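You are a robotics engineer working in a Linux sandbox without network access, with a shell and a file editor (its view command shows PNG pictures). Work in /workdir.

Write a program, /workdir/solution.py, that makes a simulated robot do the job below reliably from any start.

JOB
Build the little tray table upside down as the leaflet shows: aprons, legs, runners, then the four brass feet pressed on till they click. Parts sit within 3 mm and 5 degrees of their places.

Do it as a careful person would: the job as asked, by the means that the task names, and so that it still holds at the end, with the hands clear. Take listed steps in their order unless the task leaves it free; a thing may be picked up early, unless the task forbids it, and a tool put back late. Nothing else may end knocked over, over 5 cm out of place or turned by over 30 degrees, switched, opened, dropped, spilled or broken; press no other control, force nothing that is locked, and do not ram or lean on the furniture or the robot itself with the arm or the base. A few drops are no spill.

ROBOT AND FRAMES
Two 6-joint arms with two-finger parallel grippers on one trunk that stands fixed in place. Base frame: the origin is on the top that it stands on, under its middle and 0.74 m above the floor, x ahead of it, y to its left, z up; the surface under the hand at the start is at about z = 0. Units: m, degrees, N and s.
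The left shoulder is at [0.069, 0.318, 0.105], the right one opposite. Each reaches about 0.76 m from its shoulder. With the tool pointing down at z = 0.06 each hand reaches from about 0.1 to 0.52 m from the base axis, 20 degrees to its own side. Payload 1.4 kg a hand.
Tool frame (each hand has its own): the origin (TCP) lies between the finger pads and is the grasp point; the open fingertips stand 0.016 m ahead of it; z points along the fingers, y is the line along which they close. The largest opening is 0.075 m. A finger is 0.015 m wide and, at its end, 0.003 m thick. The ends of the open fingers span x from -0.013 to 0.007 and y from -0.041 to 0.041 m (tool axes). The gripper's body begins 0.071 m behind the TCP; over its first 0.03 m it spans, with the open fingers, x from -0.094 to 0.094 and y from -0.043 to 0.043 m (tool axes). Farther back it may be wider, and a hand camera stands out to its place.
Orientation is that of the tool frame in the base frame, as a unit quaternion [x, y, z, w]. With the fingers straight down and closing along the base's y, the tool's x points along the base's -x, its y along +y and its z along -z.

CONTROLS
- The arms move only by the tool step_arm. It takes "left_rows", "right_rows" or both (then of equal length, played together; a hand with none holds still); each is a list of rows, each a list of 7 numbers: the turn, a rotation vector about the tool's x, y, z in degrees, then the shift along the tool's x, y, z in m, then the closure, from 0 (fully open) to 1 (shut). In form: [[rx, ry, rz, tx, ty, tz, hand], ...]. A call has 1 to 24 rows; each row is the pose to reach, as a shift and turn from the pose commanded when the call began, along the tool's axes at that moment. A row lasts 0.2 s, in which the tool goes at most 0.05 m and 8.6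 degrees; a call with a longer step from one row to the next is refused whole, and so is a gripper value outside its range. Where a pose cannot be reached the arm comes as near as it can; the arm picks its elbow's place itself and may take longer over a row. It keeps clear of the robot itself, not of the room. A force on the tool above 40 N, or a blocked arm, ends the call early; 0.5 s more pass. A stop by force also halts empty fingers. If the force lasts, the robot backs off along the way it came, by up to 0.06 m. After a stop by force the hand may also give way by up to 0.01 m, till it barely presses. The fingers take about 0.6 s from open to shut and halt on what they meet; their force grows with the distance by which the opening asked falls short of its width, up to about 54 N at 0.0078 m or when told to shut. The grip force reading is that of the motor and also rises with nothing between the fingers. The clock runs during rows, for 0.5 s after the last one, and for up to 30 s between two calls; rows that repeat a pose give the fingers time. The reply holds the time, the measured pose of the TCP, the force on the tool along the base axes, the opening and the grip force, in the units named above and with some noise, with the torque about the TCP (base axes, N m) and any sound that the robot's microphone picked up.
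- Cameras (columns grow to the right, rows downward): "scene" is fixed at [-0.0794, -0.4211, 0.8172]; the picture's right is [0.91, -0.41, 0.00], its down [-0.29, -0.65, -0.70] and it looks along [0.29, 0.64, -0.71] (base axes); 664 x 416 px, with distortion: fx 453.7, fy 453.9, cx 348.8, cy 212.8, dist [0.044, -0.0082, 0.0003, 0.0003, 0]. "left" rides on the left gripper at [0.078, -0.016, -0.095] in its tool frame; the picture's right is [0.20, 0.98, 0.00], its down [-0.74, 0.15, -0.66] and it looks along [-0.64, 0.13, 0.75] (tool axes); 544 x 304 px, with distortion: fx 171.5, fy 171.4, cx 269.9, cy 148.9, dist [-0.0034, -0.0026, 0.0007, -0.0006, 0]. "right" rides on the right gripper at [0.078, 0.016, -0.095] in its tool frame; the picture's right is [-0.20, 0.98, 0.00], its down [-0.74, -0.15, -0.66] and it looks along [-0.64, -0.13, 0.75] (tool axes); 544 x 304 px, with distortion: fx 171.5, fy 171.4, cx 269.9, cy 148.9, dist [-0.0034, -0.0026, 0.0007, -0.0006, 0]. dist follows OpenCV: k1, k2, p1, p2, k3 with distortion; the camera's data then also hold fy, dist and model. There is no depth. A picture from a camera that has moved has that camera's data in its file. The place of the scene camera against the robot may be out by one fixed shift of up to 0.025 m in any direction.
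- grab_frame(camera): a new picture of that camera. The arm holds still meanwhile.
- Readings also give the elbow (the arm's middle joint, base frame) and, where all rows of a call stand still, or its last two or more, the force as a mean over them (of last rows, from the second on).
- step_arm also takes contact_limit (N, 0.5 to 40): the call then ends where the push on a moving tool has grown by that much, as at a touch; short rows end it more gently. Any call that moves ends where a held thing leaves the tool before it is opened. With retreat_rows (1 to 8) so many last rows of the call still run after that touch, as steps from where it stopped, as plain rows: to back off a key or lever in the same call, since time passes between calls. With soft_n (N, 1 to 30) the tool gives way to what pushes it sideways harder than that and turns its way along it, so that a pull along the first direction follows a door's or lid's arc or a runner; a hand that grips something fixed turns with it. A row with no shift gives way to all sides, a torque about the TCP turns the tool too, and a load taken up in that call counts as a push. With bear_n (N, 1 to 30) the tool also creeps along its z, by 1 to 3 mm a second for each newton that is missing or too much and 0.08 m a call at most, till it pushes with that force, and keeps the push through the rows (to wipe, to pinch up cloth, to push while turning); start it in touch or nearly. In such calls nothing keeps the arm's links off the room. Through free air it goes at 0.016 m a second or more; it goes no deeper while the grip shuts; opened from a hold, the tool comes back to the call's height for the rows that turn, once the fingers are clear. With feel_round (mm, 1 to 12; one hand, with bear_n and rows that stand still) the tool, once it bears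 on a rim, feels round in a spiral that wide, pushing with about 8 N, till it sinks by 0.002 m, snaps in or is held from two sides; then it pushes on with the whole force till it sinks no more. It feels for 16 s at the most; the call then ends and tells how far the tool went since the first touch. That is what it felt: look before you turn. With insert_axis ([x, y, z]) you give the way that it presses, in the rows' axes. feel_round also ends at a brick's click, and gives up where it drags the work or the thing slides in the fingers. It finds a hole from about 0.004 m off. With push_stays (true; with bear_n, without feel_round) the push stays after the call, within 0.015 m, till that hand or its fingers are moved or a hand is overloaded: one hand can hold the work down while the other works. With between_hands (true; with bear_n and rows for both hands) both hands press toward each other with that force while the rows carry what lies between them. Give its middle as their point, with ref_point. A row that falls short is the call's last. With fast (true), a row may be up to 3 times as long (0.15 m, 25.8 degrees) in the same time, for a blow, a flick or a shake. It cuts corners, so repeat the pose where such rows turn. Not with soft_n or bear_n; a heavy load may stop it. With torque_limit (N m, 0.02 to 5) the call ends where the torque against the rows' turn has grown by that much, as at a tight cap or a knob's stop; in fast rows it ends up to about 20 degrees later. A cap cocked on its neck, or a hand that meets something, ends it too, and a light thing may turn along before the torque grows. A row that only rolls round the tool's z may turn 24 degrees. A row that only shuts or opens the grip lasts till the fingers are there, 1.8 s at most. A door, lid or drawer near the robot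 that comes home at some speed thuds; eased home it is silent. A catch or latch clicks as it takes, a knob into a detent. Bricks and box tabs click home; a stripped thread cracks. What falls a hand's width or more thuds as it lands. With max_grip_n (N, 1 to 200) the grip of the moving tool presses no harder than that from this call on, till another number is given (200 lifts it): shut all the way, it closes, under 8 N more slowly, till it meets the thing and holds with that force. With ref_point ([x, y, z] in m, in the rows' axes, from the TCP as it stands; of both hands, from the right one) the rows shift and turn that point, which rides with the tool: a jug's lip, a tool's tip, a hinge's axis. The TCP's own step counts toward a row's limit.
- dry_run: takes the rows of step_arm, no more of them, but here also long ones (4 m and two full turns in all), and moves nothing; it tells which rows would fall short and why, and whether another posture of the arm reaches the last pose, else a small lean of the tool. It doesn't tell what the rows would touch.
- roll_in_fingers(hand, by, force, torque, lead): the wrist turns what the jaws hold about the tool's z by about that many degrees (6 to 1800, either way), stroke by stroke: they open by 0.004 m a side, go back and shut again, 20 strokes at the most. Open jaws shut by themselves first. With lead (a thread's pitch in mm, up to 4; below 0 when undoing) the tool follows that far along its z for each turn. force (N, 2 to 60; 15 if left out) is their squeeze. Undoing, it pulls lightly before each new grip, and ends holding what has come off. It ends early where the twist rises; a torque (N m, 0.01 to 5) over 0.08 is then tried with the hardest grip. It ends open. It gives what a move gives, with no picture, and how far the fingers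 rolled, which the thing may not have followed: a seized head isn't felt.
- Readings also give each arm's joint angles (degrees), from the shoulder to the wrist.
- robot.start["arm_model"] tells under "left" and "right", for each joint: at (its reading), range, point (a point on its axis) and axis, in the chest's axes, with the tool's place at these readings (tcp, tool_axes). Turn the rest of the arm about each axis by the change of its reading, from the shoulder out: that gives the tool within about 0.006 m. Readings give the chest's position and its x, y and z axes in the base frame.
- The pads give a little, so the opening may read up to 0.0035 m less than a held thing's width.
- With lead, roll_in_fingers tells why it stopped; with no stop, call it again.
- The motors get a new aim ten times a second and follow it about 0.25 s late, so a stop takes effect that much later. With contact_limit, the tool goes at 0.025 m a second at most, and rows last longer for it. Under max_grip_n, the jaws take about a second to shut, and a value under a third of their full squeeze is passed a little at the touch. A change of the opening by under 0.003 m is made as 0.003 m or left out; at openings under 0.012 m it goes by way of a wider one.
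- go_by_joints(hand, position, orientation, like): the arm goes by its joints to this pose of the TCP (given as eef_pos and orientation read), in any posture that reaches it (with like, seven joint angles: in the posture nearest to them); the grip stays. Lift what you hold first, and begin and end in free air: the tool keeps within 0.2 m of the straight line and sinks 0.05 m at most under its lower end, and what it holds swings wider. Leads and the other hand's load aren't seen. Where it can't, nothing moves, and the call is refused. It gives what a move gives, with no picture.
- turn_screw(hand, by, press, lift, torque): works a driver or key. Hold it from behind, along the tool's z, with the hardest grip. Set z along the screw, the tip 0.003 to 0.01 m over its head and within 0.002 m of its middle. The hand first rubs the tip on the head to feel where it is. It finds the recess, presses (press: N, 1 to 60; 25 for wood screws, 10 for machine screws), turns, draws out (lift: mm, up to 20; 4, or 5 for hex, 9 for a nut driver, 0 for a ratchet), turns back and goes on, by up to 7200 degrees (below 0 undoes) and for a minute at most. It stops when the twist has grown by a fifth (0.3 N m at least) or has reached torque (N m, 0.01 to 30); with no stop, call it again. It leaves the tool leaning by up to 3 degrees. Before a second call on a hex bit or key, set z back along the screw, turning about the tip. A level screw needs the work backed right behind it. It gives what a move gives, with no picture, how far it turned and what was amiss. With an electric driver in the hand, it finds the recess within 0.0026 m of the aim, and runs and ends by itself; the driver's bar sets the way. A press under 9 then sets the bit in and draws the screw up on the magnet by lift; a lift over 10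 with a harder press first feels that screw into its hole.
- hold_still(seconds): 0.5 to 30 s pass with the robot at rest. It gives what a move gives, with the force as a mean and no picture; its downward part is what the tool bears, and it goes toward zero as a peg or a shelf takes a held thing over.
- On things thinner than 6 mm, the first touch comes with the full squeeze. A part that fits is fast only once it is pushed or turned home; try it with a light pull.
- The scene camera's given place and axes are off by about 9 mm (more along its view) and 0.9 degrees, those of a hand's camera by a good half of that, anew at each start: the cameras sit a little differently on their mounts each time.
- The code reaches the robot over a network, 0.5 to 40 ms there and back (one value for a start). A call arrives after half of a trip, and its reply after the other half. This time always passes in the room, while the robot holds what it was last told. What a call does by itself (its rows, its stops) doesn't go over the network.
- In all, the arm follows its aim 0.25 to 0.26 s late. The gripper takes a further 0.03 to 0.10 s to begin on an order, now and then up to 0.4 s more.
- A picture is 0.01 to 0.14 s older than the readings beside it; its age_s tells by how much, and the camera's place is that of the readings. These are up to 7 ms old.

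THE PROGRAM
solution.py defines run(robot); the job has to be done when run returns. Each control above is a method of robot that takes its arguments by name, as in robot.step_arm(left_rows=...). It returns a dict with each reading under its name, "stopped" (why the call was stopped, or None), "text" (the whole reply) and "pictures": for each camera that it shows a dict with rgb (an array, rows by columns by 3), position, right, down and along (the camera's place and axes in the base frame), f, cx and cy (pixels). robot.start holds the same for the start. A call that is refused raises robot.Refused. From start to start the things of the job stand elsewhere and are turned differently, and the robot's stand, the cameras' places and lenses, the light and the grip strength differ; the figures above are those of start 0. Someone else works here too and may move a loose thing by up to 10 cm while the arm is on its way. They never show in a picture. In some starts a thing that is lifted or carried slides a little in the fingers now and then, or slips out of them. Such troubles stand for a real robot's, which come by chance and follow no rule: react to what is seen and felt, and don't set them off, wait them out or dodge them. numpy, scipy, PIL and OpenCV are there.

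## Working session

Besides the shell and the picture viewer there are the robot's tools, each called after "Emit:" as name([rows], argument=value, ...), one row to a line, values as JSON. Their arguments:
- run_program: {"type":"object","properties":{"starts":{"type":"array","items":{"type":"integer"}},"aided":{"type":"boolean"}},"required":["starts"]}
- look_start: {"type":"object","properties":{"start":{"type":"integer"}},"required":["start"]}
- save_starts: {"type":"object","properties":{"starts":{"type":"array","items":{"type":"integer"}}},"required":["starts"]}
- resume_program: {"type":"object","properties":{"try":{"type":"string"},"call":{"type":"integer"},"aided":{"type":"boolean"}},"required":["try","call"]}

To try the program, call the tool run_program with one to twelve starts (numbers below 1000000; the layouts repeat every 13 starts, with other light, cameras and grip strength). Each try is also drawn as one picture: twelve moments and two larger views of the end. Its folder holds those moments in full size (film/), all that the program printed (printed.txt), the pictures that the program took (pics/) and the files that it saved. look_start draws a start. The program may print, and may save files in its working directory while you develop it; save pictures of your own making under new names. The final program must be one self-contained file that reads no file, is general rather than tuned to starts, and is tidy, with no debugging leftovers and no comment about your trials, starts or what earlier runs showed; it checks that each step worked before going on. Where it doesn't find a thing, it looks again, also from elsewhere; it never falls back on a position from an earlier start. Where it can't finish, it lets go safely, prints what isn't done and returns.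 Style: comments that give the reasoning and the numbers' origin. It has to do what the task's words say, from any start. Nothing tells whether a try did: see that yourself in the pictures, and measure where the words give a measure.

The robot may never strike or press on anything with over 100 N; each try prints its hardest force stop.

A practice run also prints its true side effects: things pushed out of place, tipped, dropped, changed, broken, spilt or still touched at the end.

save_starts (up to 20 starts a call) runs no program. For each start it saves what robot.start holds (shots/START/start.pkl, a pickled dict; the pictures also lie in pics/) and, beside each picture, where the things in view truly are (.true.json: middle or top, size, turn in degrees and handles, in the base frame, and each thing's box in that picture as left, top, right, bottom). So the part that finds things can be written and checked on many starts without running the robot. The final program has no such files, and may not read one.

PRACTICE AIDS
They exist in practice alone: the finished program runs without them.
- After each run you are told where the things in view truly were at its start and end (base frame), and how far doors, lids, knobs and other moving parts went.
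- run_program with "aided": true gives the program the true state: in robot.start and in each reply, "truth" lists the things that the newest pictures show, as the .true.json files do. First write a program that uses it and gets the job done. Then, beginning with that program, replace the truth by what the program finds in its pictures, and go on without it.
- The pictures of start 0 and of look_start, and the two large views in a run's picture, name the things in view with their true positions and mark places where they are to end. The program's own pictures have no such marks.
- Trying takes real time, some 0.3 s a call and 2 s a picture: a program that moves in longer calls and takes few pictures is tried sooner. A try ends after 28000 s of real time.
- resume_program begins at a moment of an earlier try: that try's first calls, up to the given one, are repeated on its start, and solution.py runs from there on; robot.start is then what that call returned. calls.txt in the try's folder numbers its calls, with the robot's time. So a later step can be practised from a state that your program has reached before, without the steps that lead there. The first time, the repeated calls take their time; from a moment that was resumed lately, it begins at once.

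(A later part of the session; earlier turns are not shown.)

```bash
cd /workdir; cat src/h_work.py
```

```text
# ------------------------------------------------------------------------------------- the job

NUDGE = spread((0, 0, 3), (3, 3, 0))                # a part on the bench that isn't quite where it was seen
TOP_NUDGE = spread((0, 0, 1), (2, 2, 0))
SLIDE = spread((0, 2.5, 0), (1.5, 0, 3))            # a part in the pads: mostly down, and about the line of closing
LEAN = spread((0.25, 0.25, 0), (0.2, 0.2, 0))       # a leg has play in its pocket: about 0.5 mm at the peg
HOVER, BACK_OFF = 0.003, 0.04
TALLEST = 0.125                                     # a leg on its rail; the hands stay above it while they search

# Rings of viewpoints round each arm's base: radii to try, the tool's tilt and spin, and the swings.
INNER_RINGS = (((0.17,), 12, 30, range(75, -76, -50)), ((0.29,), 16, 30, range(-62, 76, 33)))
OUTER_RING = (((0.4, 0.36, 0.32), 8, 85, range(-45, 56, 25)),)


class Lost(Trouble):
    """A thing isn't where it was."""


class Job:
    def __init__(self, robot):
        self.robot, self.rng, self.kinds = robot, np.random.default_rng(0), kinds()
        self.arms = [Arm(robot, side) for side in SIDES]
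        self.arms[0].other, self.arms[1].other = self.arms[::-1]
        self.scene, self.top = Scene(self.arms), None
        self.surveys = self.setbacks = 0
        self.stale, self.regrasp = True, False      # whether a new survey is due, and a new grasp
        self.release = FULL_WIDTH                   # the opening that lets the held part go
        self.failures = np.zeros((0, 4, 4))         # poses of the tool at which a step has failed

    # What is where

    @property
    def held(self):
        return self.arms[0].held or self.arms[1].held

    def parts(self, shape, parent):
        return [thing for thing in self.scene.things if thing.shape is shape and thing.parent is parent]

    def kind_of(self, part):
        return next(kind for kind in self.kinds if kind.shape is part.shape)

    def free_places(self, kind):
        taken = [part.local[:3, 3] for part in self.parts(kind.shape, self.top)] if self.top else []
        return [place for place in kind.places if all(norm(place[:3, 3] - spot) > 0.02 for spot in taken)]

    def obstacles(self, *skip):
        """The bench, the pole and the arms' feet, and all things but these."""
        boxes = [(shift(z=-1), (2, 2, 1)), (shift(), (0.025, 0.025, 1)), (shift(), (0.05, 0.05, 0.08))]
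        boxes += [(arm.base() @ shift(z=-0.05), (0.04, 0.04, 0.07)) for arm in self.arms]
        return boxes + [box for thing in self.scene.things if thing not in skip for box in thing.boxes()]

    def inland(self, poses):
        """How far poses surely are from the bench's edge: all is bench between the things that stand on it."""
        stands = [arm.base() for arm in self.arms] + [shift()]
        for thing in self.scene.things:
            if thing.shape.deck:
                stands += [thing.pose @ shift(*corner) for corner in grid((1, -1), (1, -1)) * thing.shape.deck[:2]]
        hull = cv2.convexHull(np.float32(stands)[:, :2, 3].copy())
        return np.array([cv2.pointPolygonTest(hull, tuple(pose[:2, 3]), True) for pose in poses])

    def surroundings(self, arm, floor):
        """What a travelling arm keeps away from: also the other arm, and all below the floor's height."""
        return Boxes(arm.other.bulk(arm.other.q) + self.obstacles(arm.held) + [(shift(), (2, 2, floor))])

    # Getting about

    def travel(self, arm, aim, floor=0.04):
        """Go round everything to a joint aim; the usual floor clears the trays' rims and racks."""
        arm.resync()
        arm.lag, arm.lag_looks = np.zeros(6), 0
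        arm.glide(arm.route(aim, self.surroundings(arm, floor), self.rng))

    def travel_to_first(self, arm, aims, floor=0.04):
        """Go to the first of these joint aims that is in range and well clear.  Tells whether there was one."""
        aims = np.array(aims)
        gaps = clearance(self.surroundings(arm, floor), arm.balls(aims)).min(0)
        usable = aims[(arm.slacks(aims).min(-1) > -0.5 * DEG) & (gaps > 0.015)]
        if len(usable):
            self.travel(arm, usable[0], floor)
        return len(usable) > 0

    def park(self, arm):
        aim = np.array([90 * SIDES[arm.side], -5, 80, 80, 0, 0]) * DEG
        if np.abs(arm.aim - aim).max() > 2 * DEG:
            self.travel(arm, aim, floor=0.075)

    def rise(self, arm, height):
        """Straight up, as far as that is in range without leaning, then on up."""
        goal, path = shift(z=height) @ arm.pose, straight(arm.pose, shift(z=height) @ arm.pose, 10)
        upright = path[np.cumprod(arm.room(path) > -DEG) > 0]
        if 0 < len(upright) < len(path):
            arm.go(upright[-1])
        arm.go(goal if len(upright) == len(path) else arm.leaning(goal))

    # Looking

    def view(self, arm):
        view = View(self.robot.grab_frame(camera=arm.side)["pictures"][arm.side], arm, arm.width)
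        arm.q = view.q
        return view

    def look(self, arm, measure_held=False, may_slide=True):
        """Take a picture and measure the top in it, and whether the held part has slid.

        The held part always looks the same, so measuring it again and again would only pile up
        the errors of its model.
        """
        view = self.view(arm)
        view.mask_gripper()
        self.scene.begin(view)
        view.top_fit = self.scene.observe(view, self.top, TOP_NUDGE, quality=0.45)
        if arm.held:
            into = adjoint(inv(arm.held.local) @ self.pads(arm))
            fit = self.scene.observe(view, arm.held, into @ SLIDE @ into.T if may_slide else None, only_moves=not measure_held)
            note("SLID", fit.change * SC, fit.quality) if fit.good and np.any(fit.extra) else None
        return view

    def pads(self, arm):
        """The tool frame, turned about the line of closing till its z runs along the held part's."""
        x, _, z, _ = arm.held.local[:, Z]
        return turn(Y, np.arctan2(x, z))

    def look_from_aside(self, arm, part, tool):
        """Look from behind this pose of the tool and turned aside, which shows what a view along the part hides."""
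        middle, aims = shift(*part.pose[:3, 3]), []
        for back in (0.06, 0.09, 0.13):
            both = [middle @ turn(Z, angle * DEG) @ inv(middle) @ tool @ shift(z=-back) for angle in (45, -45)]
            aims += sorted((arm.joints_for(arm.leaning(pose)) for pose in both), key=lambda aim: abs(aim[5]))
        self.travel_to_first(arm, aims)
        return self.look(arm)

    def check(self, view, part, move=NUDGE):
        """Measure a part in a view.  Raises Lost if neither its edges nor its colour are there."""
        fit = self.scene.observe(view, part, part.own(move), quality=0.3)
        tint, area = tint_cover(view, part)
        note("check", part.shape.name, fit.points, fit.quality, fit.good, tint / (area + 1), area)
        seen = tint >= SEARCHES[part.shape].least_share * area
        if area > 60 and not (seen or fit.good and fit.quality > 0.5):
            raise Lost(f"a {part.shape.name} isn't where it was")
        return fit

    # Finding everything

    def wake(self):
        """Get both hands up, and measure how each camera sits by the look of its open fingers."""
        for arm in self.arms:
            self.rise(arm, 0.05)
            arm.glide([arm.raised(arm.q[0])])
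            self.travel(arm, arm.raised(SIDES[arm.side] * 70 * DEG), TALLEST)
            self.scene.observe(self.view(arm), Thing(fingers_shape(FULL_WIDTH), np.eye(4), arm))

    def look_round(self, rings):
        """Views from rings round both arms; each survey after the first takes them from other places."""
        views = []
        self.surveys += rings is INNER_RINGS
        for arm in self.arms:
            side, sign = SIDES[arm.side], -(-1) ** self.surveys * (1 if rings is INNER_RINGS else -1)
            self.park(arm.other)
            if not arm.held:
                arm.grip(SHUT)          # shut fingers hide less
            for radii, tilt, spin, swings in rings:
                for swing in np.array(swings) + self.rng.uniform(-15, 15) * (self.surveys > 1):
                    ring = arm_base(arm.side) @ turn(Z, side * swing * DEG) @ shift(radii, 0, 0.135 if arm.held else 0.075)
                    aims, sign = solve(arm.base(), ring @ tool_pose(0, tilt * DEG)), -sign
                    aims[:, 3] = np.minimum(aims[:, 3], HIGHEST[3] - 2 * DEG)
                    aims[:, 4:] = sign * side * np.array([8, -spin]) * DEG
                    if self.travel_to_first(arm, aims, TALLEST):
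                        views.append(self.view(arm))
                        views[-1].mask_gripper()
                        if arm.held:
                            views[-1].open[silhouette(views[-1], arm.held.boxes())] = 0
            self.park(arm)
            if arm.bench_colour is None:
                arm.bench_colour = bench_colour([view for view in views if view.arm is arm])
        return views

    def look_closely(self, spot):
        """Views of a spot from four sides, as low and as near as the nearer arm can get."""
        arm, views = min(self.arms, key=lambda arm: norm((arm.base() - spot)[:3, 3])), []
        x, y, _ = (spot - arm.base())[:3, 3]
        back, tilt, aside = grid((0.05, 0.075, 0.1, 0.14), (15, 0, -15), (0, 15, -15)).T
        arm.grip(FULL_WIDTH)
        for heading in np.arctan2(y, x) + np.array([-100, -35, 35, 100]) * DEG:
            tools = shift(*spot[:3, 3]) @ tool_pose(heading + aside * DEG, tilt * DEG) @ shift(z=-back)
            if self.travel_to_first(arm, [arm.joints_for(arm.leaning(tool)) for tool in tools]):
                views.append(self.view(arm))
                views[-1].mask_gripper()
        self.park(arm)
        return views

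    def find_top(self, survey):
        """Find the top anew.  If it has been moved, what is already set in it moves along."""
        def measure_at(pose):
            if pose is not old:
                self.top.local = min(pose, pose @ turn(Z, np.pi), key=lambda T: norm(twist(inv(old) @ T)[:3]))
            self.scene.filter.loosen(self.top, TOP_NUDGE if pose is old else SEARCHES[TOP].cov)
            return survey.measure(self.top)

        def quality_at(pose):
            with self.scene.tentatively():
                return measure_at(pose) + 0.1 * (pose is old)

        if self.top is None:
            self.top, = survey.find({TOP: 1}) or [None]
            if self.top is None:
                raise Lost("the top is nowhere to be seen")
        else:
            old = self.top.local
            with self.scene.tentatively():
                self.top.local = shift(z=-1)        # out of the way of the search
                poses = survey.likely(TOP, 1)
            measure_at(max([old, *poses], key=quality_at))

    def take_stock(self):
        """Look the whole bench over and find all that is loose on it afresh."""
        def lacking(kind):
            return len(kind.places) - sum(thing.shape is kind.shape for thing in self.scene.things)

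        survey = Survey(self.scene, self.look_round(INNER_RINGS))
        hints = [thing for thing in self.scene.things if thing.parent is None and thing is not self.top]
        for thing in hints:
            self.scene.remove(thing)
        self.find_top(survey)
        survey.find({LEAFLET: 1, BASKET: 1}, hints)
        survey.views += self.look_round(OUTER_RING)         # this one comes near the leaflet
        survey.find({LEG_TRAY: 1, APRON_TRAY: 1}, hints)
        # A part that slipped from the fingers over its place may have fallen in.
        kind = self.next_kind()
        hints += [Thing(kind.shape, self.top.pose @ place) for place in self.free_places(kind) if self.setbacks]
        # Glare hides colours, so a fitted part counts as knocked out only if it turns up elsewhere.
        faint = [part for part in self.scene.things if part.parent is self.top and part.shape is not FOOT
                 and np.divide(*survey.cover(part)) < 0.15]
        for tint in PART_TINTS:
            survey.find({kind.shape: lacking(kind) + sum(part.shape is kind.shape for part in faint)
                         for kind in self.kinds if kind.shape.tint == tint},
                        hints, self.look_closely if self.surveys > 1 else None)
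        for part in faint:
            if lacking(self.kind_of(part)) < 0:
                self.scene.remove(part)
        survey.square_up([leg for leg in self.parts(LEG, None) if leg.pose[Z, 3] < 0.008])
        for part in self.parts(kind.shape, None):
            if kind.shape is not FOOT and self.seat(kind, part) is not None:
                self.scene.attach(part, self.top)
        self.stale = False

    # Choosing the next move

    def next_kind(self):
        """The first of the leaflet's steps that isn't done."""
        return next((kind for kind in self.kinds if self.free_places(kind)), None)

    def choose(self, kind):
        """The easiest move for a part of this kind that the robot accepts."""
        loose = [self.held] if self.held else self.parts(kind.shape, None)
        if not loose:
            raise Lost(f"no {kind.shape.name} is in sight")
        # First comes a foot that stands on a peg without having clicked, then what has fallen and may be in the way.
        for parts in ([part for part in loose if self.seat(kind, part) is not None],
                      [part for part in loose if part.fallen], loose):
            while parts and (move := cheapest(self.moves(kind, parts))).cost < np.inf:
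                if all(step.arm.accepts(tool) for step in (move, move.follow) if step for tool in step.tools):
                    return move
        raise Trouble(f"no {kind.shape.name} can be brought to its place")

    def effort(self, arm, tools, widths, skip=None, lift=0.022, also=()):
        """The strain at these tool poses.  What has failed isn't soon tried again within 1 cm and 20 degrees."""
        apart = np.abs((tools[..., None, :3, :] - self.failures[:, :3]) / (0.3, 0.3, 0.3, 0.01)).max((-1, -2))
        return strain(arm, tools, lift, widths, Boxes([*also, *self.obstacles(skip, self.held)])) + 4 * (apart < 1).sum(-1)

    def moves(self, kind, parts):
        """Moves into the table and, if those are hard, moves that lead to a new grasp."""
        def taking(arm, pose, skip=None):
            return self.effort(arm, pose @ kind.grasps, kind.openings, skip) + kind.dislike

        def putting(arm, pose, grasps, lift=0.022):
            if grasps is kind.grasps:
                return self.effort(arm, pose @ grasps, kind.openings, lift=lift) + kind.dislike
            return self.effort(arm, pose @ grasps, self.release, lift=lift)

        def into_table(arm, grasps):
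            return [(place, putting(arm, self.top.pose @ place, grasps, kind.entry + HOVER)) for place in self.free_places(kind)]

        def best(puts, top=None):
            for (arm, part), take in takes.items():
                for goal, put in puts[arm]:
< truncated lines 286-447 >
...ove.opening, move.thickness + kind.openings[0] - kind.thickness)
        self.rise(arm, 0.04)
        self.look(arm, measure_held=True, may_slide=part.shape is not FOOT)

    def close_on(self, move):
        """The pads centre the part and square it up; a round one keeps its turn."""
        arm, part, grasp, giver = move.arm, move.part, move.grasp, move.part.parent
        self.scene.attach(part, arm)        # from the first touch on it goes along with the hand
        arm.held = part
        arm.grip(0)
        if abs(arm.width - move.thickness + 0.001) > 0.003:     # the pads give by about 1 mm
            self.let_go(arm, move.opening, giver)
            raise Lost(f"the fingers missed a {part.shape.name}")
        pads, kept = self.pads(arm), np.diag([0, 1, part.shape in (LEG, FOOT), 1, 0, 1])
        into = adjoint(inv(part.local) @ pads)
        part.local = pads @ delta(kept @ twist(inv(pads) @ part.local @ grasp @ pads)) @ inv(grasp @ pads)
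        self.scene.attach(part, arm, into @ kept @ np.linalg.inv(into),
                          into @ spread((0.4, 0.15, 0.45), (0.3, 0.4, 0.3)) @ into.T)

    def hand_over(self, kind, move):
        """Hold the part upright in the air, where the other hand picks it like any other."""
        arm, part = move.arm, move.part
        self.travel(arm, arm.joints_for(move.goal @ inv(part.local)))
        arm.play(arm.settling(arm.aim))
        self.scene.filter.loosen(part, spread(1, 1))
        self.pick(kind, move.follow)

    # Putting in

    def offset(self, part, place):
        """The part's pose as seen from its place."""
        return inv(self.top.pose @ place) @ part.pose

    def corner_offsets(self, kind, part, place):
        return carry(self.offset(part, place), kind.corners) - kind.corners

    def seat(self, kind, part):
        """The free place at which a part sits within what the job allows, if there is one."""
        for place, like in itertools.product(self.free_places(kind), kind.turns):
            corners = self.corner_offsets(kind, part, place @ like)
            change = twist(self.offset(part, place @ like))
            # A foot stands up to 3 mm higher till it is pressed.
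            if norm(change[:3]) < 8 * DEG and norm(change[3:5]) < 0.003 and np.abs(corners[:, Z]).max() < 0.0045:
                return place
        return None

    def over(self, arm, place, height):
        return self.top.pose @ place @ shift(z=height) @ inv(arm.held.local)

    def sight_place(self, arm, kind, place, **how):
        """Look at a place.  Gives it as it truly is: for runners and feet, moved along with the legs' pegs."""
        view = self.look(arm, **how)
        if view.top_fit.points > 40 and view.top_fit.quality < 0.28:      # in glare 0.45, at a wrong place under 0.2
            raise Lost("the top isn't where it was")
        leans = []
        for leg in self.parts(LEG, self.top) if kind.shape in (RUNNER, FOOT) else ():
            if (np.abs((inv(place) @ leg.local)[:2, 3]) < kind.corners[0, :2]).all():
                self.scene.filter.loosen(leg, LEAN)
                self.scene.observe(view, leg, 16 * LEAN)
                peg = (leg.local @ shift(z=LEG_HEIGHT))[:2, 3]
                leans.append(np.clip(peg - np.sign(peg) * (LEG_X, LEG_Y), -0.004, 0.004))
                note("peg", leans[-1] / MM)
        return shift(*np.mean(leans or [(0, 0)], 0)) @ place

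    def shake_through(self, arm, kind, place, heights, sway=0.0):
        """Go through these heights with a shake, swaying and twisting by so much.  Gives the height reached."""
        k = np.arange(len(heights))
        sways = shift(sway * np.cos(k), sway * np.sin(k)) @ turn(Z, sway / kind.corners[0, X] * np.sin(0.7 * k))
        aims = np.array([arm.joints_for(self.over(arm, place @ T, height)) for T, height in zip(sways, heights)])
        aims += arm.shake(aims[0]) * 1.5 * (-1.0) ** k[:, None]
        arm.play(np.vstack([aims, arm.joints_for(self.over(arm, place, heights[-1]))]))
        note("lowered", twist(self.offset(arm.held, place)) * SC)
        return self.offset(arm.held, place)[Z, 3]

    def work_in(self, arm, kind, goal):
        """Line the held part up by sight and ease it down.  Gives the place as it was last seen.

        If it sticks, it is tried on a widening spiral, and turned either way by its play.
        """
        part, foot = arm.held, kind.shape is FOOT
        self.travel(arm, arm.joints_for(arm.leaning(self.over(arm, goal, kind.entry + 0.025))))
        # Little of a held foot shows, and that mirrors all round it: only if it sticks is a slide believed.
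        place = self.sight_place(arm, kind, goal, measure_held=kind.shape.tint == LIGHT_WOOD, may_slide=not foot)
        level = kind.entry
        for attempt, play in enumerate((0, 0, 1, -1, 0, 1, -1, 2, -2, 0)):
            radius, may_slide = 0.0009 * np.sqrt(max(attempt - 1, 0)), not foot or attempt > 1
            aside = (shift(radius * np.cos(2.4 * attempt), radius * np.sin(2.4 * attempt))
                     @ turn(Z, play * 0.0006 / kind.corners[0, X]))
            for _ in range(3):
                arm.go(self.over(arm, place @ aside, level + HOVER), settle=True)
                place = self.sight_place(arm, kind, goal, may_slide=may_slide)
                arm.learn_lag()
                note("seen", attempt, twist(self.offset(part, place @ aside)) * SC)
                if norm(self.corner_offsets(kind, part, place @ aside)[:, :2]).max() < 0.0012:
                    break
            heights = np.linspace(level + HOVER, level - 0.005, 12)
            if self.shake_through(arm, kind, place @ aside, heights, 0.0007 * (attempt > 0)) < level - 0.002:
                self.shake_through(arm, kind, place, np.linspace(level - 0.005, 0 if foot else -0.004, 6 + int(level / 0.003)))
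            self.look(arm, may_slide=may_slide)
            corners = self.corner_offsets(kind, part, place)
            height, astray = corners[:, Z].max(), norm(corners[:, :2].mean(0))
            note("down", twist(self.offset(part, place)) * SC, height / MM)
            # A foot stands up to 2.5 mm high on its peg, and over 5 mm on the peg's edge.
            if height < (0.004 if foot else 0.0035) and astray < 0.0025 + 0.0003 * attempt:
                return place
            level = GROOVE_DEPTH if kind.shape is LEG and height < 0.02 else kind.entry
            self.shake_through(arm, kind, place, np.linspace(min(height, level), level + HOVER, 6))
        raise Trouble(f"a {kind.shape.name} won't go in")

    def insert(self, kind, move):
        arm, part = move.arm, move.part
        arm.snapped = False
        place = self.work_in(arm, kind, move.goal)
        if kind.shape is FOOT:
            # Once pressed it may stick fast enough to lift the leg, so it is let go whatever happens.
            self.press_home(arm, part, place, self.over(arm, place, -0.001))
            self.let_go(arm, self.release)
        else:
            self.let_go(arm, self.release)
            self.check(self.look_from_aside(arm, part, move.tools[-1]), part, spread(2, 3))
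            note("released", twist(self.offset(part, place)) * SC, self.seat(kind, part) is not None)
        self.tick_off(arm, kind, part, place)

    def touch(self, arm, part, grasp):
        """Set the shut fingertips on a part, or beside it."""
        arm.grip(SHUT)
        self.approach(arm, part, grasp, 0.015)
        arm.go(part.pose @ grasp, 0.002, settle=True)

    def press_foot(self, kind, move):
        """A foot that stands on its peg but hasn't clicked is pressed home with the fingertips."""
        arm, part, place = move.arm, move.part, self.seat(kind, move.part)
        grasp = shift(z=FOOT_HEIGHT - (move.grasp @ shift(z=FINGERTIP))[Z, 3]) @ move.grasp
        arm.snapped = False
        self.touch(arm, part, grasp)
        self.press_home(arm, part, place, part.pose @ grasp)
        arm.glide([arm.q])
        self.rise(arm, 0.03)
        self.tick_off(arm, kind, part, place)

    def shove(self, _, move):
        """The soft arm trails its aim, so that goes 8 mm farther.  On top of the part, it presses with 6 N."""
        arm, part, way = move.arm, move.part, (move.goal - move.part.pose)[:3, 3]
        self.touch(arm, part, move.grasp)
        tools = shift(*np.outer(way + 0.008 * unit(way), np.linspace(0, 1, 20))) @ part.pose @ move.grasp
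        tips = (tools @ shift(z=FINGERTIP))[:, :3, 3]
        newtons = 6 * (norm(tips[0, :2] - (part.pose @ part.shape.middle)[:2, 3]) < 0.004)
        aims = np.array([arm.pressing(tool, tip, newtons) for tool, tip in zip(tools, tips)])
        arm.ease_to(aims[0])
        arm.play(aims)
        note("shoved", newtons, (arm.pose - tools[0])[:3, 3] / MM, way / MM, arm.reply[arm.side + "_ft_force"])
        arm.glide([arm.q])
        self.rise(arm, 0.03)
        self.lose_sight_of(part)

    def lose_sight_of(self, part):
        """A part that has been tipped over or shoved must be found again."""
        self.scene.remove(part)
        self.setbacks += 1
        self.stale = True

    def press_home(self, arm, part, place, tool):
        """Press a foot ever harder till it clicks; that takes 12 to 26 N, and the robot stops at 40.

        The legs stand loose and tip over at 1 cm, so the aim is moved against any lean.
        """
        point, aside = (self.top.pose @ place)[:3, 3], np.zeros(2)
        for newtons in (10, 14, 18, 22, 26, 30, 33):
            with contextlib.suppress(Trouble):
                arm.ease_to(arm.pressing(shift(*aside) @ tool, point, newtons))
            lean = (carry(arm.pose @ inv(tool), point[None])[0] - point)[:2]
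            note("press", newtons, lean / MM, (arm.pose - tool)[Z, 3] / MM, arm.reply[arm.side + "_ft_force"], arm.snapped)
            if arm.snapped or norm(lean) > 0.005:
                break
            aside -= 0.7 * lean

    def tick_off(self, arm, kind, part, place):
        """Count a part as fitted if it is seen to be seated or, for a foot, was heard to click."""
        if not (arm.snapped if kind.shape is FOOT else self.seat(kind, part) is not None):
            raise Trouble(f"a {kind.shape.name} isn't seated")
        self.scene.attach(part, self.top)
        if kind.shape is FOOT:
            part.local = place
        self.setbacks = 0

    def put_down(self, kind, move):
        arm, part = move.arm, move.part
        self.travel(arm, arm.joints_for(arm.leaning(shift(z=0.04) @ move.goal @ inv(part.local))))
        self.look(arm, may_slide=part.shape is not FOOT)
        for height, stride in ((0.006, 0.005), (-0.003, 0.002)):
            arm.go(shift(z=height) @ move.goal @ inv(part.local), stride, settle=height < 0)
            note("put", twist(inv(move.goal) @ part.pose) * SC)
            if (part.pose - move.goal)[Z, 3] > max(height, 0) + 0.006:
                raise Trouble("something is in the way on the bench")
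        self.let_go(arm, self.release)
        if move.goal[Z, Z] < np.cos(2 * DEG):
            self.lose_sight_of(part)

    def let_go(self, arm, opening, keeper=None):
        """Take the push off, open, and rise."""
        part, arm.held, self.regrasp = arm.held, None, self.regrasp and bool(keeper)
        self.scene.attach(part, keeper, cov=spread(0.7, 0.7))
        arm.glide([arm.q])
        arm.grip(opening)
        self.rise(arm, 0.065 if part.shape is LEG else 0.03)

    # The whole of it

    def recover(self, trouble):
        """Get the hands clear.  What is still held gets a new grasp, unless it is the top that was missed."""
        self.stale = True
        for arm in sorted(self.arms, key=lambda arm: bool(arm.held)):
            if arm.held and arm.width < 0.004:
                self.scene.remove(arm.held)
                arm.held = None
            if arm.pose[Z, 3] < 0.2:
                self.rise(arm, 0.05)
        self.regrasp = bool(self.held) and (self.regrasp or not isinstance(trouble, Lost))
        if self.held and not self.regrasp:
            self.find_top(Survey(self.scene, self.look_round(INNER_RINGS)))

    def step(self, kind):
        move = self.choose(kind)
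        note("MOVE", kind.shape.name, move.arm.side, "held" if move.arm.held else "", move.part.pose[:3, 3] / MM, "" if move.goal is None else move.goal[:3, 3] / MM, "final" if move.final else "hand over" if move.follow else "", move.cost, twist(inv(tool_pose(0, 0)) @ move.grasp) * SC, (move.opening or 0) / MM)
        if self.held:
            action = self.insert if move.final else self.hand_over if move.follow else self.put_down
        elif move.opening is None:
            action = self.shove
        else:
            action = self.pick if self.seat(kind, move.part) is None else self.press_foot
        try:
            self.park(move.arm.other)
            action(kind, move)
        except Trouble as trouble:
            if not isinstance(trouble, Lost) or move.follow:
                self.failures = np.concatenate([self.failures, move.tools[:1]])
            raise

    def build(self):
        """Work till the table stands, or till nine setbacks have passed without a part going in."""
        self.wake()
        trouble = None
        for _ in range(100):        # about 30 moves are needed
            try:
                if trouble:
                    self.recover(trouble)
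                trouble = None
                if self.next_kind() is None or self.setbacks >= 9:
                    return
                if self.stale and not self.held:
                    self.take_stock()
                else:
                    self.step(self.next_kind())
            except (Trouble, self.robot.Refused) as error:
                print("Setback:", error)
                note("SETBACK", error)
                trouble = error
                self.setbacks += 1

    def set_aside(self, arm):
        """Put down what is held.  If the hand meets the bench first, the part is low enough to be let go."""
        part, self.regrasp = arm.held, True
        self.park(arm.other)
        moves = [move for move in self.moves(self.kind_of(part), [part]) if not (move.final or move.follow)]
        try:
            self.put_down(None, cheapest(moves))
        except Trouble:
            if arm.held and (part.pose - cheapest(moves).goal)[Z, 3] < 0.02:
                self.let_go(arm, self.release)

    def finish(self):
        """Take the hands away, empty, and tell what isn't done."""
        for arm in self.arms:
            with contextlib.suppress(Trouble, self.robot.Refused):
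                if arm.pose[Z, 3] < 0.2:
                    self.rise(arm, 0.05)
                if arm.held:
                    self.set_aside(arm)
                self.park(arm)
        missing = [f"{len(self.free_places(kind))} x {kind.shape.name}" for kind in self.kinds if self.free_places(kind)]
        print("Not fitted: " + ", ".join(missing) if missing else "The table is built.")


def run(robot):
    job = Job(robot)
    job.build()
    job.finish()
```

```bash
cd /workdir; sed -n 275,450p src/h_work.py
```

```text
        def putting(arm, pose, grasps, lift=0.022):
            if grasps is kind.grasps:
                return self.effort(arm, pose @ grasps, kind.openings, lift=lift) + kind.dislike
            return self.effort(arm, pose @ grasps, self.release, lift=lift)

        def into_table(arm, grasps):
            return [(place, putting(arm, self.top.pose @ place, grasps, kind.entry + HOVER)) for place in self.free_places(kind)]

        def best(puts, top=None):
            for (arm, part), take in takes.items():
                for goal, put in puts[arm]:
                    k = (take.min(0) + put.min(0)).argmin()
                    first, last = take[:, k].argmin(), put[:, k].argmin()
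                    cost = take[first, k] + put[last, k] + 50 * (self.regrasp and top is not None)
                    yield Move(cost, arm, part, grasps[first, k], kind.openings[k], kind.thickness,
                               goal @ kind.turns[last] @ inv(kind.turns[first]), top)

        if self.held:
            grasps, takes = kind.turns[:, None] @ inv(self.held.local), {(self.held.parent, self.held): np.zeros((1, 1))}
        else:
            grasps, takes = kind.grasps, {(arm, part): taking(arm, part.pose, part) for arm in self.arms for part in parts}
        arms = {arm for arm, _ in takes}
        moves = list(best({arm: into_table(arm, grasps) for arm in arms}, self.top))
        if cheapest(moves).cost > 8:
            # For each arm and grasp, the least that it costs to bring a part home with it.
            home = {arm: np.min([put for _, put in into_table(arm, kind.grasps)], (0, 1)) for arm in self.arms}
            stops = {arm: [] for arm in arms}
            for spot in self.spots(kind):
                onward = min((taking(arm, spot) + home[arm]).min() for arm in self.arms)
                for arm in arms:
                    stops[arm].append((spot, putting(arm, spot, grasps) + onward + 2))
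            moves += best(stops)
            if self.held and cheapest(moves).cost > 40:
                moves += [*self.handovers(kind, home[self.held.parent.other]), *self.landings()]
        for part in [] if self.held else parts:
            if part.fallen or cheapest(moves).cost == np.inf:
                moves += self.rescues(part)
            if cheapest(moves).cost == np.inf:
                moves += self.shoves(part)
        return moves

    def rescues(self, part):
        """Ways to take up a fallen part; how to stand it up is planned once it is held."""
        for arm, (grasps, openings, dislike, thickness) in itertools.product(self.arms, fallen_grasps(part)):
            if len(grasps):
                costs = self.effort(arm, part.pose @ grasps, openings, part) + dislike + 10
                yield Move(costs.min(), arm, part, grasps[costs.argmin()], openings[costs.argmin()], thickness)

    def shoves(self, part):
        """Ways to get a part that can't be pinched into the open: pushed from behind or, less surely, drawn by its top."""
        core, middle = carry(part.pose, shape_balls(part.shape)[:, :3]), (part.pose @ part.shape.middle)[:3, 3]
        walls = Boxes([(pose, half) for pose, half in self.obstacles(part)
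                       if pose[Z, 3] + np.abs(pose[Z, :3]) @ half > core[:, Z].min()])
        heading, tilt, lean = grid(range(0, 360, 15), range(-30, 31, 15), range(-24, 25, 12)).T * DEG
        slants = (shift(z=TIP_HALF * np.abs(np.sin(tilt))) @ turn(Z, heading) @ turn(X, lean)
                  @ tool_pose(0, tilt) @ shift(z=-FINGERTIP))
        along = np.arctan2(*np.linalg.svd(core[:, :2] - middle[:2])[2][0, ::-1])
        for angle, length in grid(along + np.arange(0, 360, 30) * DEG, (0.03, 0.055, 0.085)):
            ahead = np.array([np.cos(angle), np.sin(angle), 0])
            way = shift(*np.outer(ahead, np.linspace(0, length, 7)))
            gaps = walls.distance(carry(way, core)).min((0, 2))
            if gaps.min() < min(gaps[0], 0.012) - 0.07 * length:        # a wall that is met so flatly guides it
                continue
            with self.scene.tentatively():
                goal = part.local = way[-1] @ part.local
                onward = min([100] + [move.cost for move in self.rescues(part)]) + length / 0.02
            for arm, (side, gap, doubt) in itertools.product(self.arms, ((-ahead, 0.01, 0), (UP, 0, 30))):
                ray = middle + np.outer(np.arange(-0.0015, 0.12, 0.0005), side) - 0.0015 * UP
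                tools = shift(*ray[Boxes(part.boxes()).distance(ray).min(0) <= gap][-1]) @ slants
                costs = self.effort(arm, way[::3, None] @ tools, SHUT, part).mean(0) + 5 * np.hypot(tilt, lean)
                costs += self.effort(arm, tools, SHUT) if gap else 0
                yield Move(costs.min() + onward + doubt, arm, part, inv(part.pose) @ tools[costs.argmin()], None, None, goal)

    def handovers(self, kind, home):
        """Ways to hold the part in the air, upright or nearly, for the other hand.  A foot has no room for two."""
        part, giver, taker = self.held, self.held.parent, self.held.parent.other
        x, y, z, heading, dip = grid(np.arange(0.15, 0.46, 0.05), np.arange(-0.25, 0.26, 0.05), (0.06, 0.1, 0.14, 0.18),
                                     np.arange(0, 360, 15) * DEG, (0, 12 * DEG, 24 * DEG)).T
        ahead = inv(part.local)[:3, Z]
        goals = shift(x, y, z) @ turn(Z, heading) @ turn(Y, dip) @ turn(Z, -np.arctan2(ahead[Y], ahead[X]))
        tools = goals @ inv(part.local)
        room = np.min([giver.room(tools), giver.room(tools @ shift(z=-BACK_OFF)),
                       taker.room(lifted(goals[:, None] @ kind.grasps[:, len(TILTS) // 2], 0.03)).max(1)], 0)
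        usable = (room > 4 * DEG) & (kind.shape is not FOOT)
        goals, tools = goals[usable], tools[usable]
        costs = self.effort(giver, tools, self.release, lift=0, also=[(shift(), (2, 2, 0.03))]) + (z / 0.05 + dip / 0.15)[usable]
        costs[clearance(Boxes(self.obstacles(part)), placed(goals, shape_balls(part.shape))).min(0) < 0.025] = np.inf
        for k in [k for k in np.argsort(costs)[:30] if costs[k] < np.inf]:
            bulk = [(pose, np.add(half, 0.012)) for pose, half in giver.bulk(giver.joints_for(tools[k]))]
            take = self.effort(taker, goals[k] @ kind.grasps, kind.openings, lift=0.05, also=bulk) + kind.dislike + np.minimum(home, 15)
            at = np.unravel_index(take.argmin(), take.shape)
            follow = Move(0, taker, part, kind.grasps[at], kind.openings[at[1]], kind.thickness, goals[k])
            yield Move(costs[k] + take[at], giver, part, inv(part.local), None, None, goals[k], follow=follow)

    def landings(self):
        """Ways to put down a part that is held awkwardly, anywhere near its arm and with the hand at any slant.

        Upright is best.  Failing that, a foot is to tip toward standing, and other parts are to lie low.
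        """
        part, arm, others = self.held, self.held.parent, Boxes(self.obstacles(self.held)[1:])
        spots = shift(*grid(np.arange(0.1, 0.5, 0.04), np.arange(-0.6, 0.61, 0.04)).T)
        spots[:, Z, 3] = self.scene.ground(spots)
        free, out = others.distance(spots[:, :3, 3]).min(0), norm((spots - arm.base())[:, :2, 3])
        usable = (free > 0.025) & (out > 0.16) & (out < 0.42) & (self.inland(spots) > 0.03)
        spots, crowding = (spots[usable] @ turn(Z, np.arange(0, 360, 30) * DEG)[:, None]).reshape(-1, 4, 4), np.tile(0.1 / free[usable], 12)
        poses = turn(Y, np.arange(0, 360, 3) * DEG) @ inv(self.pads(arm)) @ part.local
        points = np.vstack([part.shape.sharp[:, 0], carry(inv(part.local), grid((-0.007, 0.007), (0,), (FINGERTIP + 0.002,)))])
        middles, tilts = (poses @ part.shape.middle)[:, :3, 3], np.arccos(poses[:, Z, Z].clip(-1, 1))
        heights = middles[:, Z] - carry(poses, points)[..., Z].min(1)
        poses = shift(*(UP * heights[:, None] - middles).T) @ poses
        dislikes = 10 + np.where(tilts < 2 * DEG, 0, np.maximum(tilts / DEG - 24, 3) / 3 if part.shape is FOOT else 30 + heights / 0.002)
        least = np.inf
        for k in np.argsort(dislikes):
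            if dislikes[k] < least - 2 and (poses[k] @ inv(part.local))[Z, Z] < -0.3:
                goals = spots @ poses[k]
                costs = self.effort(arm, goals @ inv(part.local), self.release) + dislikes[k] + crowding
                costs[clearance(others, placed(goals, shape_balls(part.shape))).min(0) < 0.005] = np.inf
                if part.shape is FOOT and tilts[k] > 45 * DEG:      # it will have to be taken again, from its closed end
                    again = spots @ tool_pose(0, np.sign(poses[k, X, Z]) * -33 * DEG) @ turn(Z, (0, np.pi))[:, None]
                    costs += 10 * (np.max([arm.room(again).max(0) for arm in self.arms], 0) < 5 * DEG)
                least = min(least, costs.min())
                yield Move(costs.min(), arm, part, inv(part.local), None, None, goals[costs.argmin()])

    def spots(self, kind, count=16):
        """Clear spots between the arms, on the bench or in a tray."""
        x, y, yaw = grid(np.arange(0.1, 0.4, 0.02), np.arange(-0.2, 0.21, 0.04), (0, 90 * DEG)).T
        poses = shift(x, y) @ turn(Z, yaw)
        poses[:, Z, 3] = self.scene.ground(poses)
        gaps = clearance(Boxes(self.obstacles(self.held)[1:]), placed(poses, shape_balls(kind.shape))).min(0)
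        order = np.argsort(np.hypot(x - 0.15, y) - 4 * np.minimum(gaps, 0.03))
        return poses[order][(gaps[order] > 0.01) & (poses[order, Z, 3] < TOP_HEIGHT)][:count]

    # Picking

    def approach(self, arm, part, grasp, height):
        """Measure a part from aside and from above, and line the tool up at that height over a grasp."""
        def over(height):
            return arm.leaning(lifted(part.pose @ grasp, height))

        self.scene.filter.loosen(part, part.own(spread((0, 0, 0.7), (2, 2, 1.5))))
        self.check(self.look_from_aside(arm, part, part.pose @ grasp), part)
        self.travel(arm, arm.joints_for(over(0.08 if part.shape is LEG and not part.fallen else 0.05)))
        for _ in range(3):
            arm.go(over(height), settle=True)
            self.check(self.look(arm), part)
            arm.learn_lag()
            miss = (arm.pose - over(height))[:2, 3]
            note("over part", miss / MM)
            if norm(miss) < 0.003:
                break

    def pick(self, kind, move):
        arm, part, giver = move.arm, move.part, move.part.parent
        arm.grip(move.opening)
        self.approach(arm, part, move.grasp, 0.032)
        for _ in range(2):
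            arm.go(part.pose @ move.grasp, settle=True)
            self.scene.observe(self.look(arm), part, part.own(NUDGE), quality=0.3)
            miss = (arm.pose - part.pose @ move.grasp)[:3, 3]
            note("at part", miss / MM)
            if miss[Z] > 0.004:
                raise Trouble(f"something is in the fingers' way at a {kind.shape.name}")
            arm.learn_lag()
            if norm(miss) < 0.0012:
                break
        self.close_on(move)
        if giver:
            giver.held = None
            giver.grip(self.release)
            giver.go(giver.pose @ shift(z=-BACK_OFF))
        # A hold from any other side than the usual one is only for moving the part.
        self.regrasp = abs(move.grasp[Z, Y]) > 0.1 or move.grasp[Z, Z] > -np.cos(32 * DEG)
        self.release = max(move.opening, move.thickness + kind.openings[0] - kind.thickness)
        self.rise(arm, 0.04)
        self.look(arm, measure_held=True, may_slide=part.shape is not FOOT)
```

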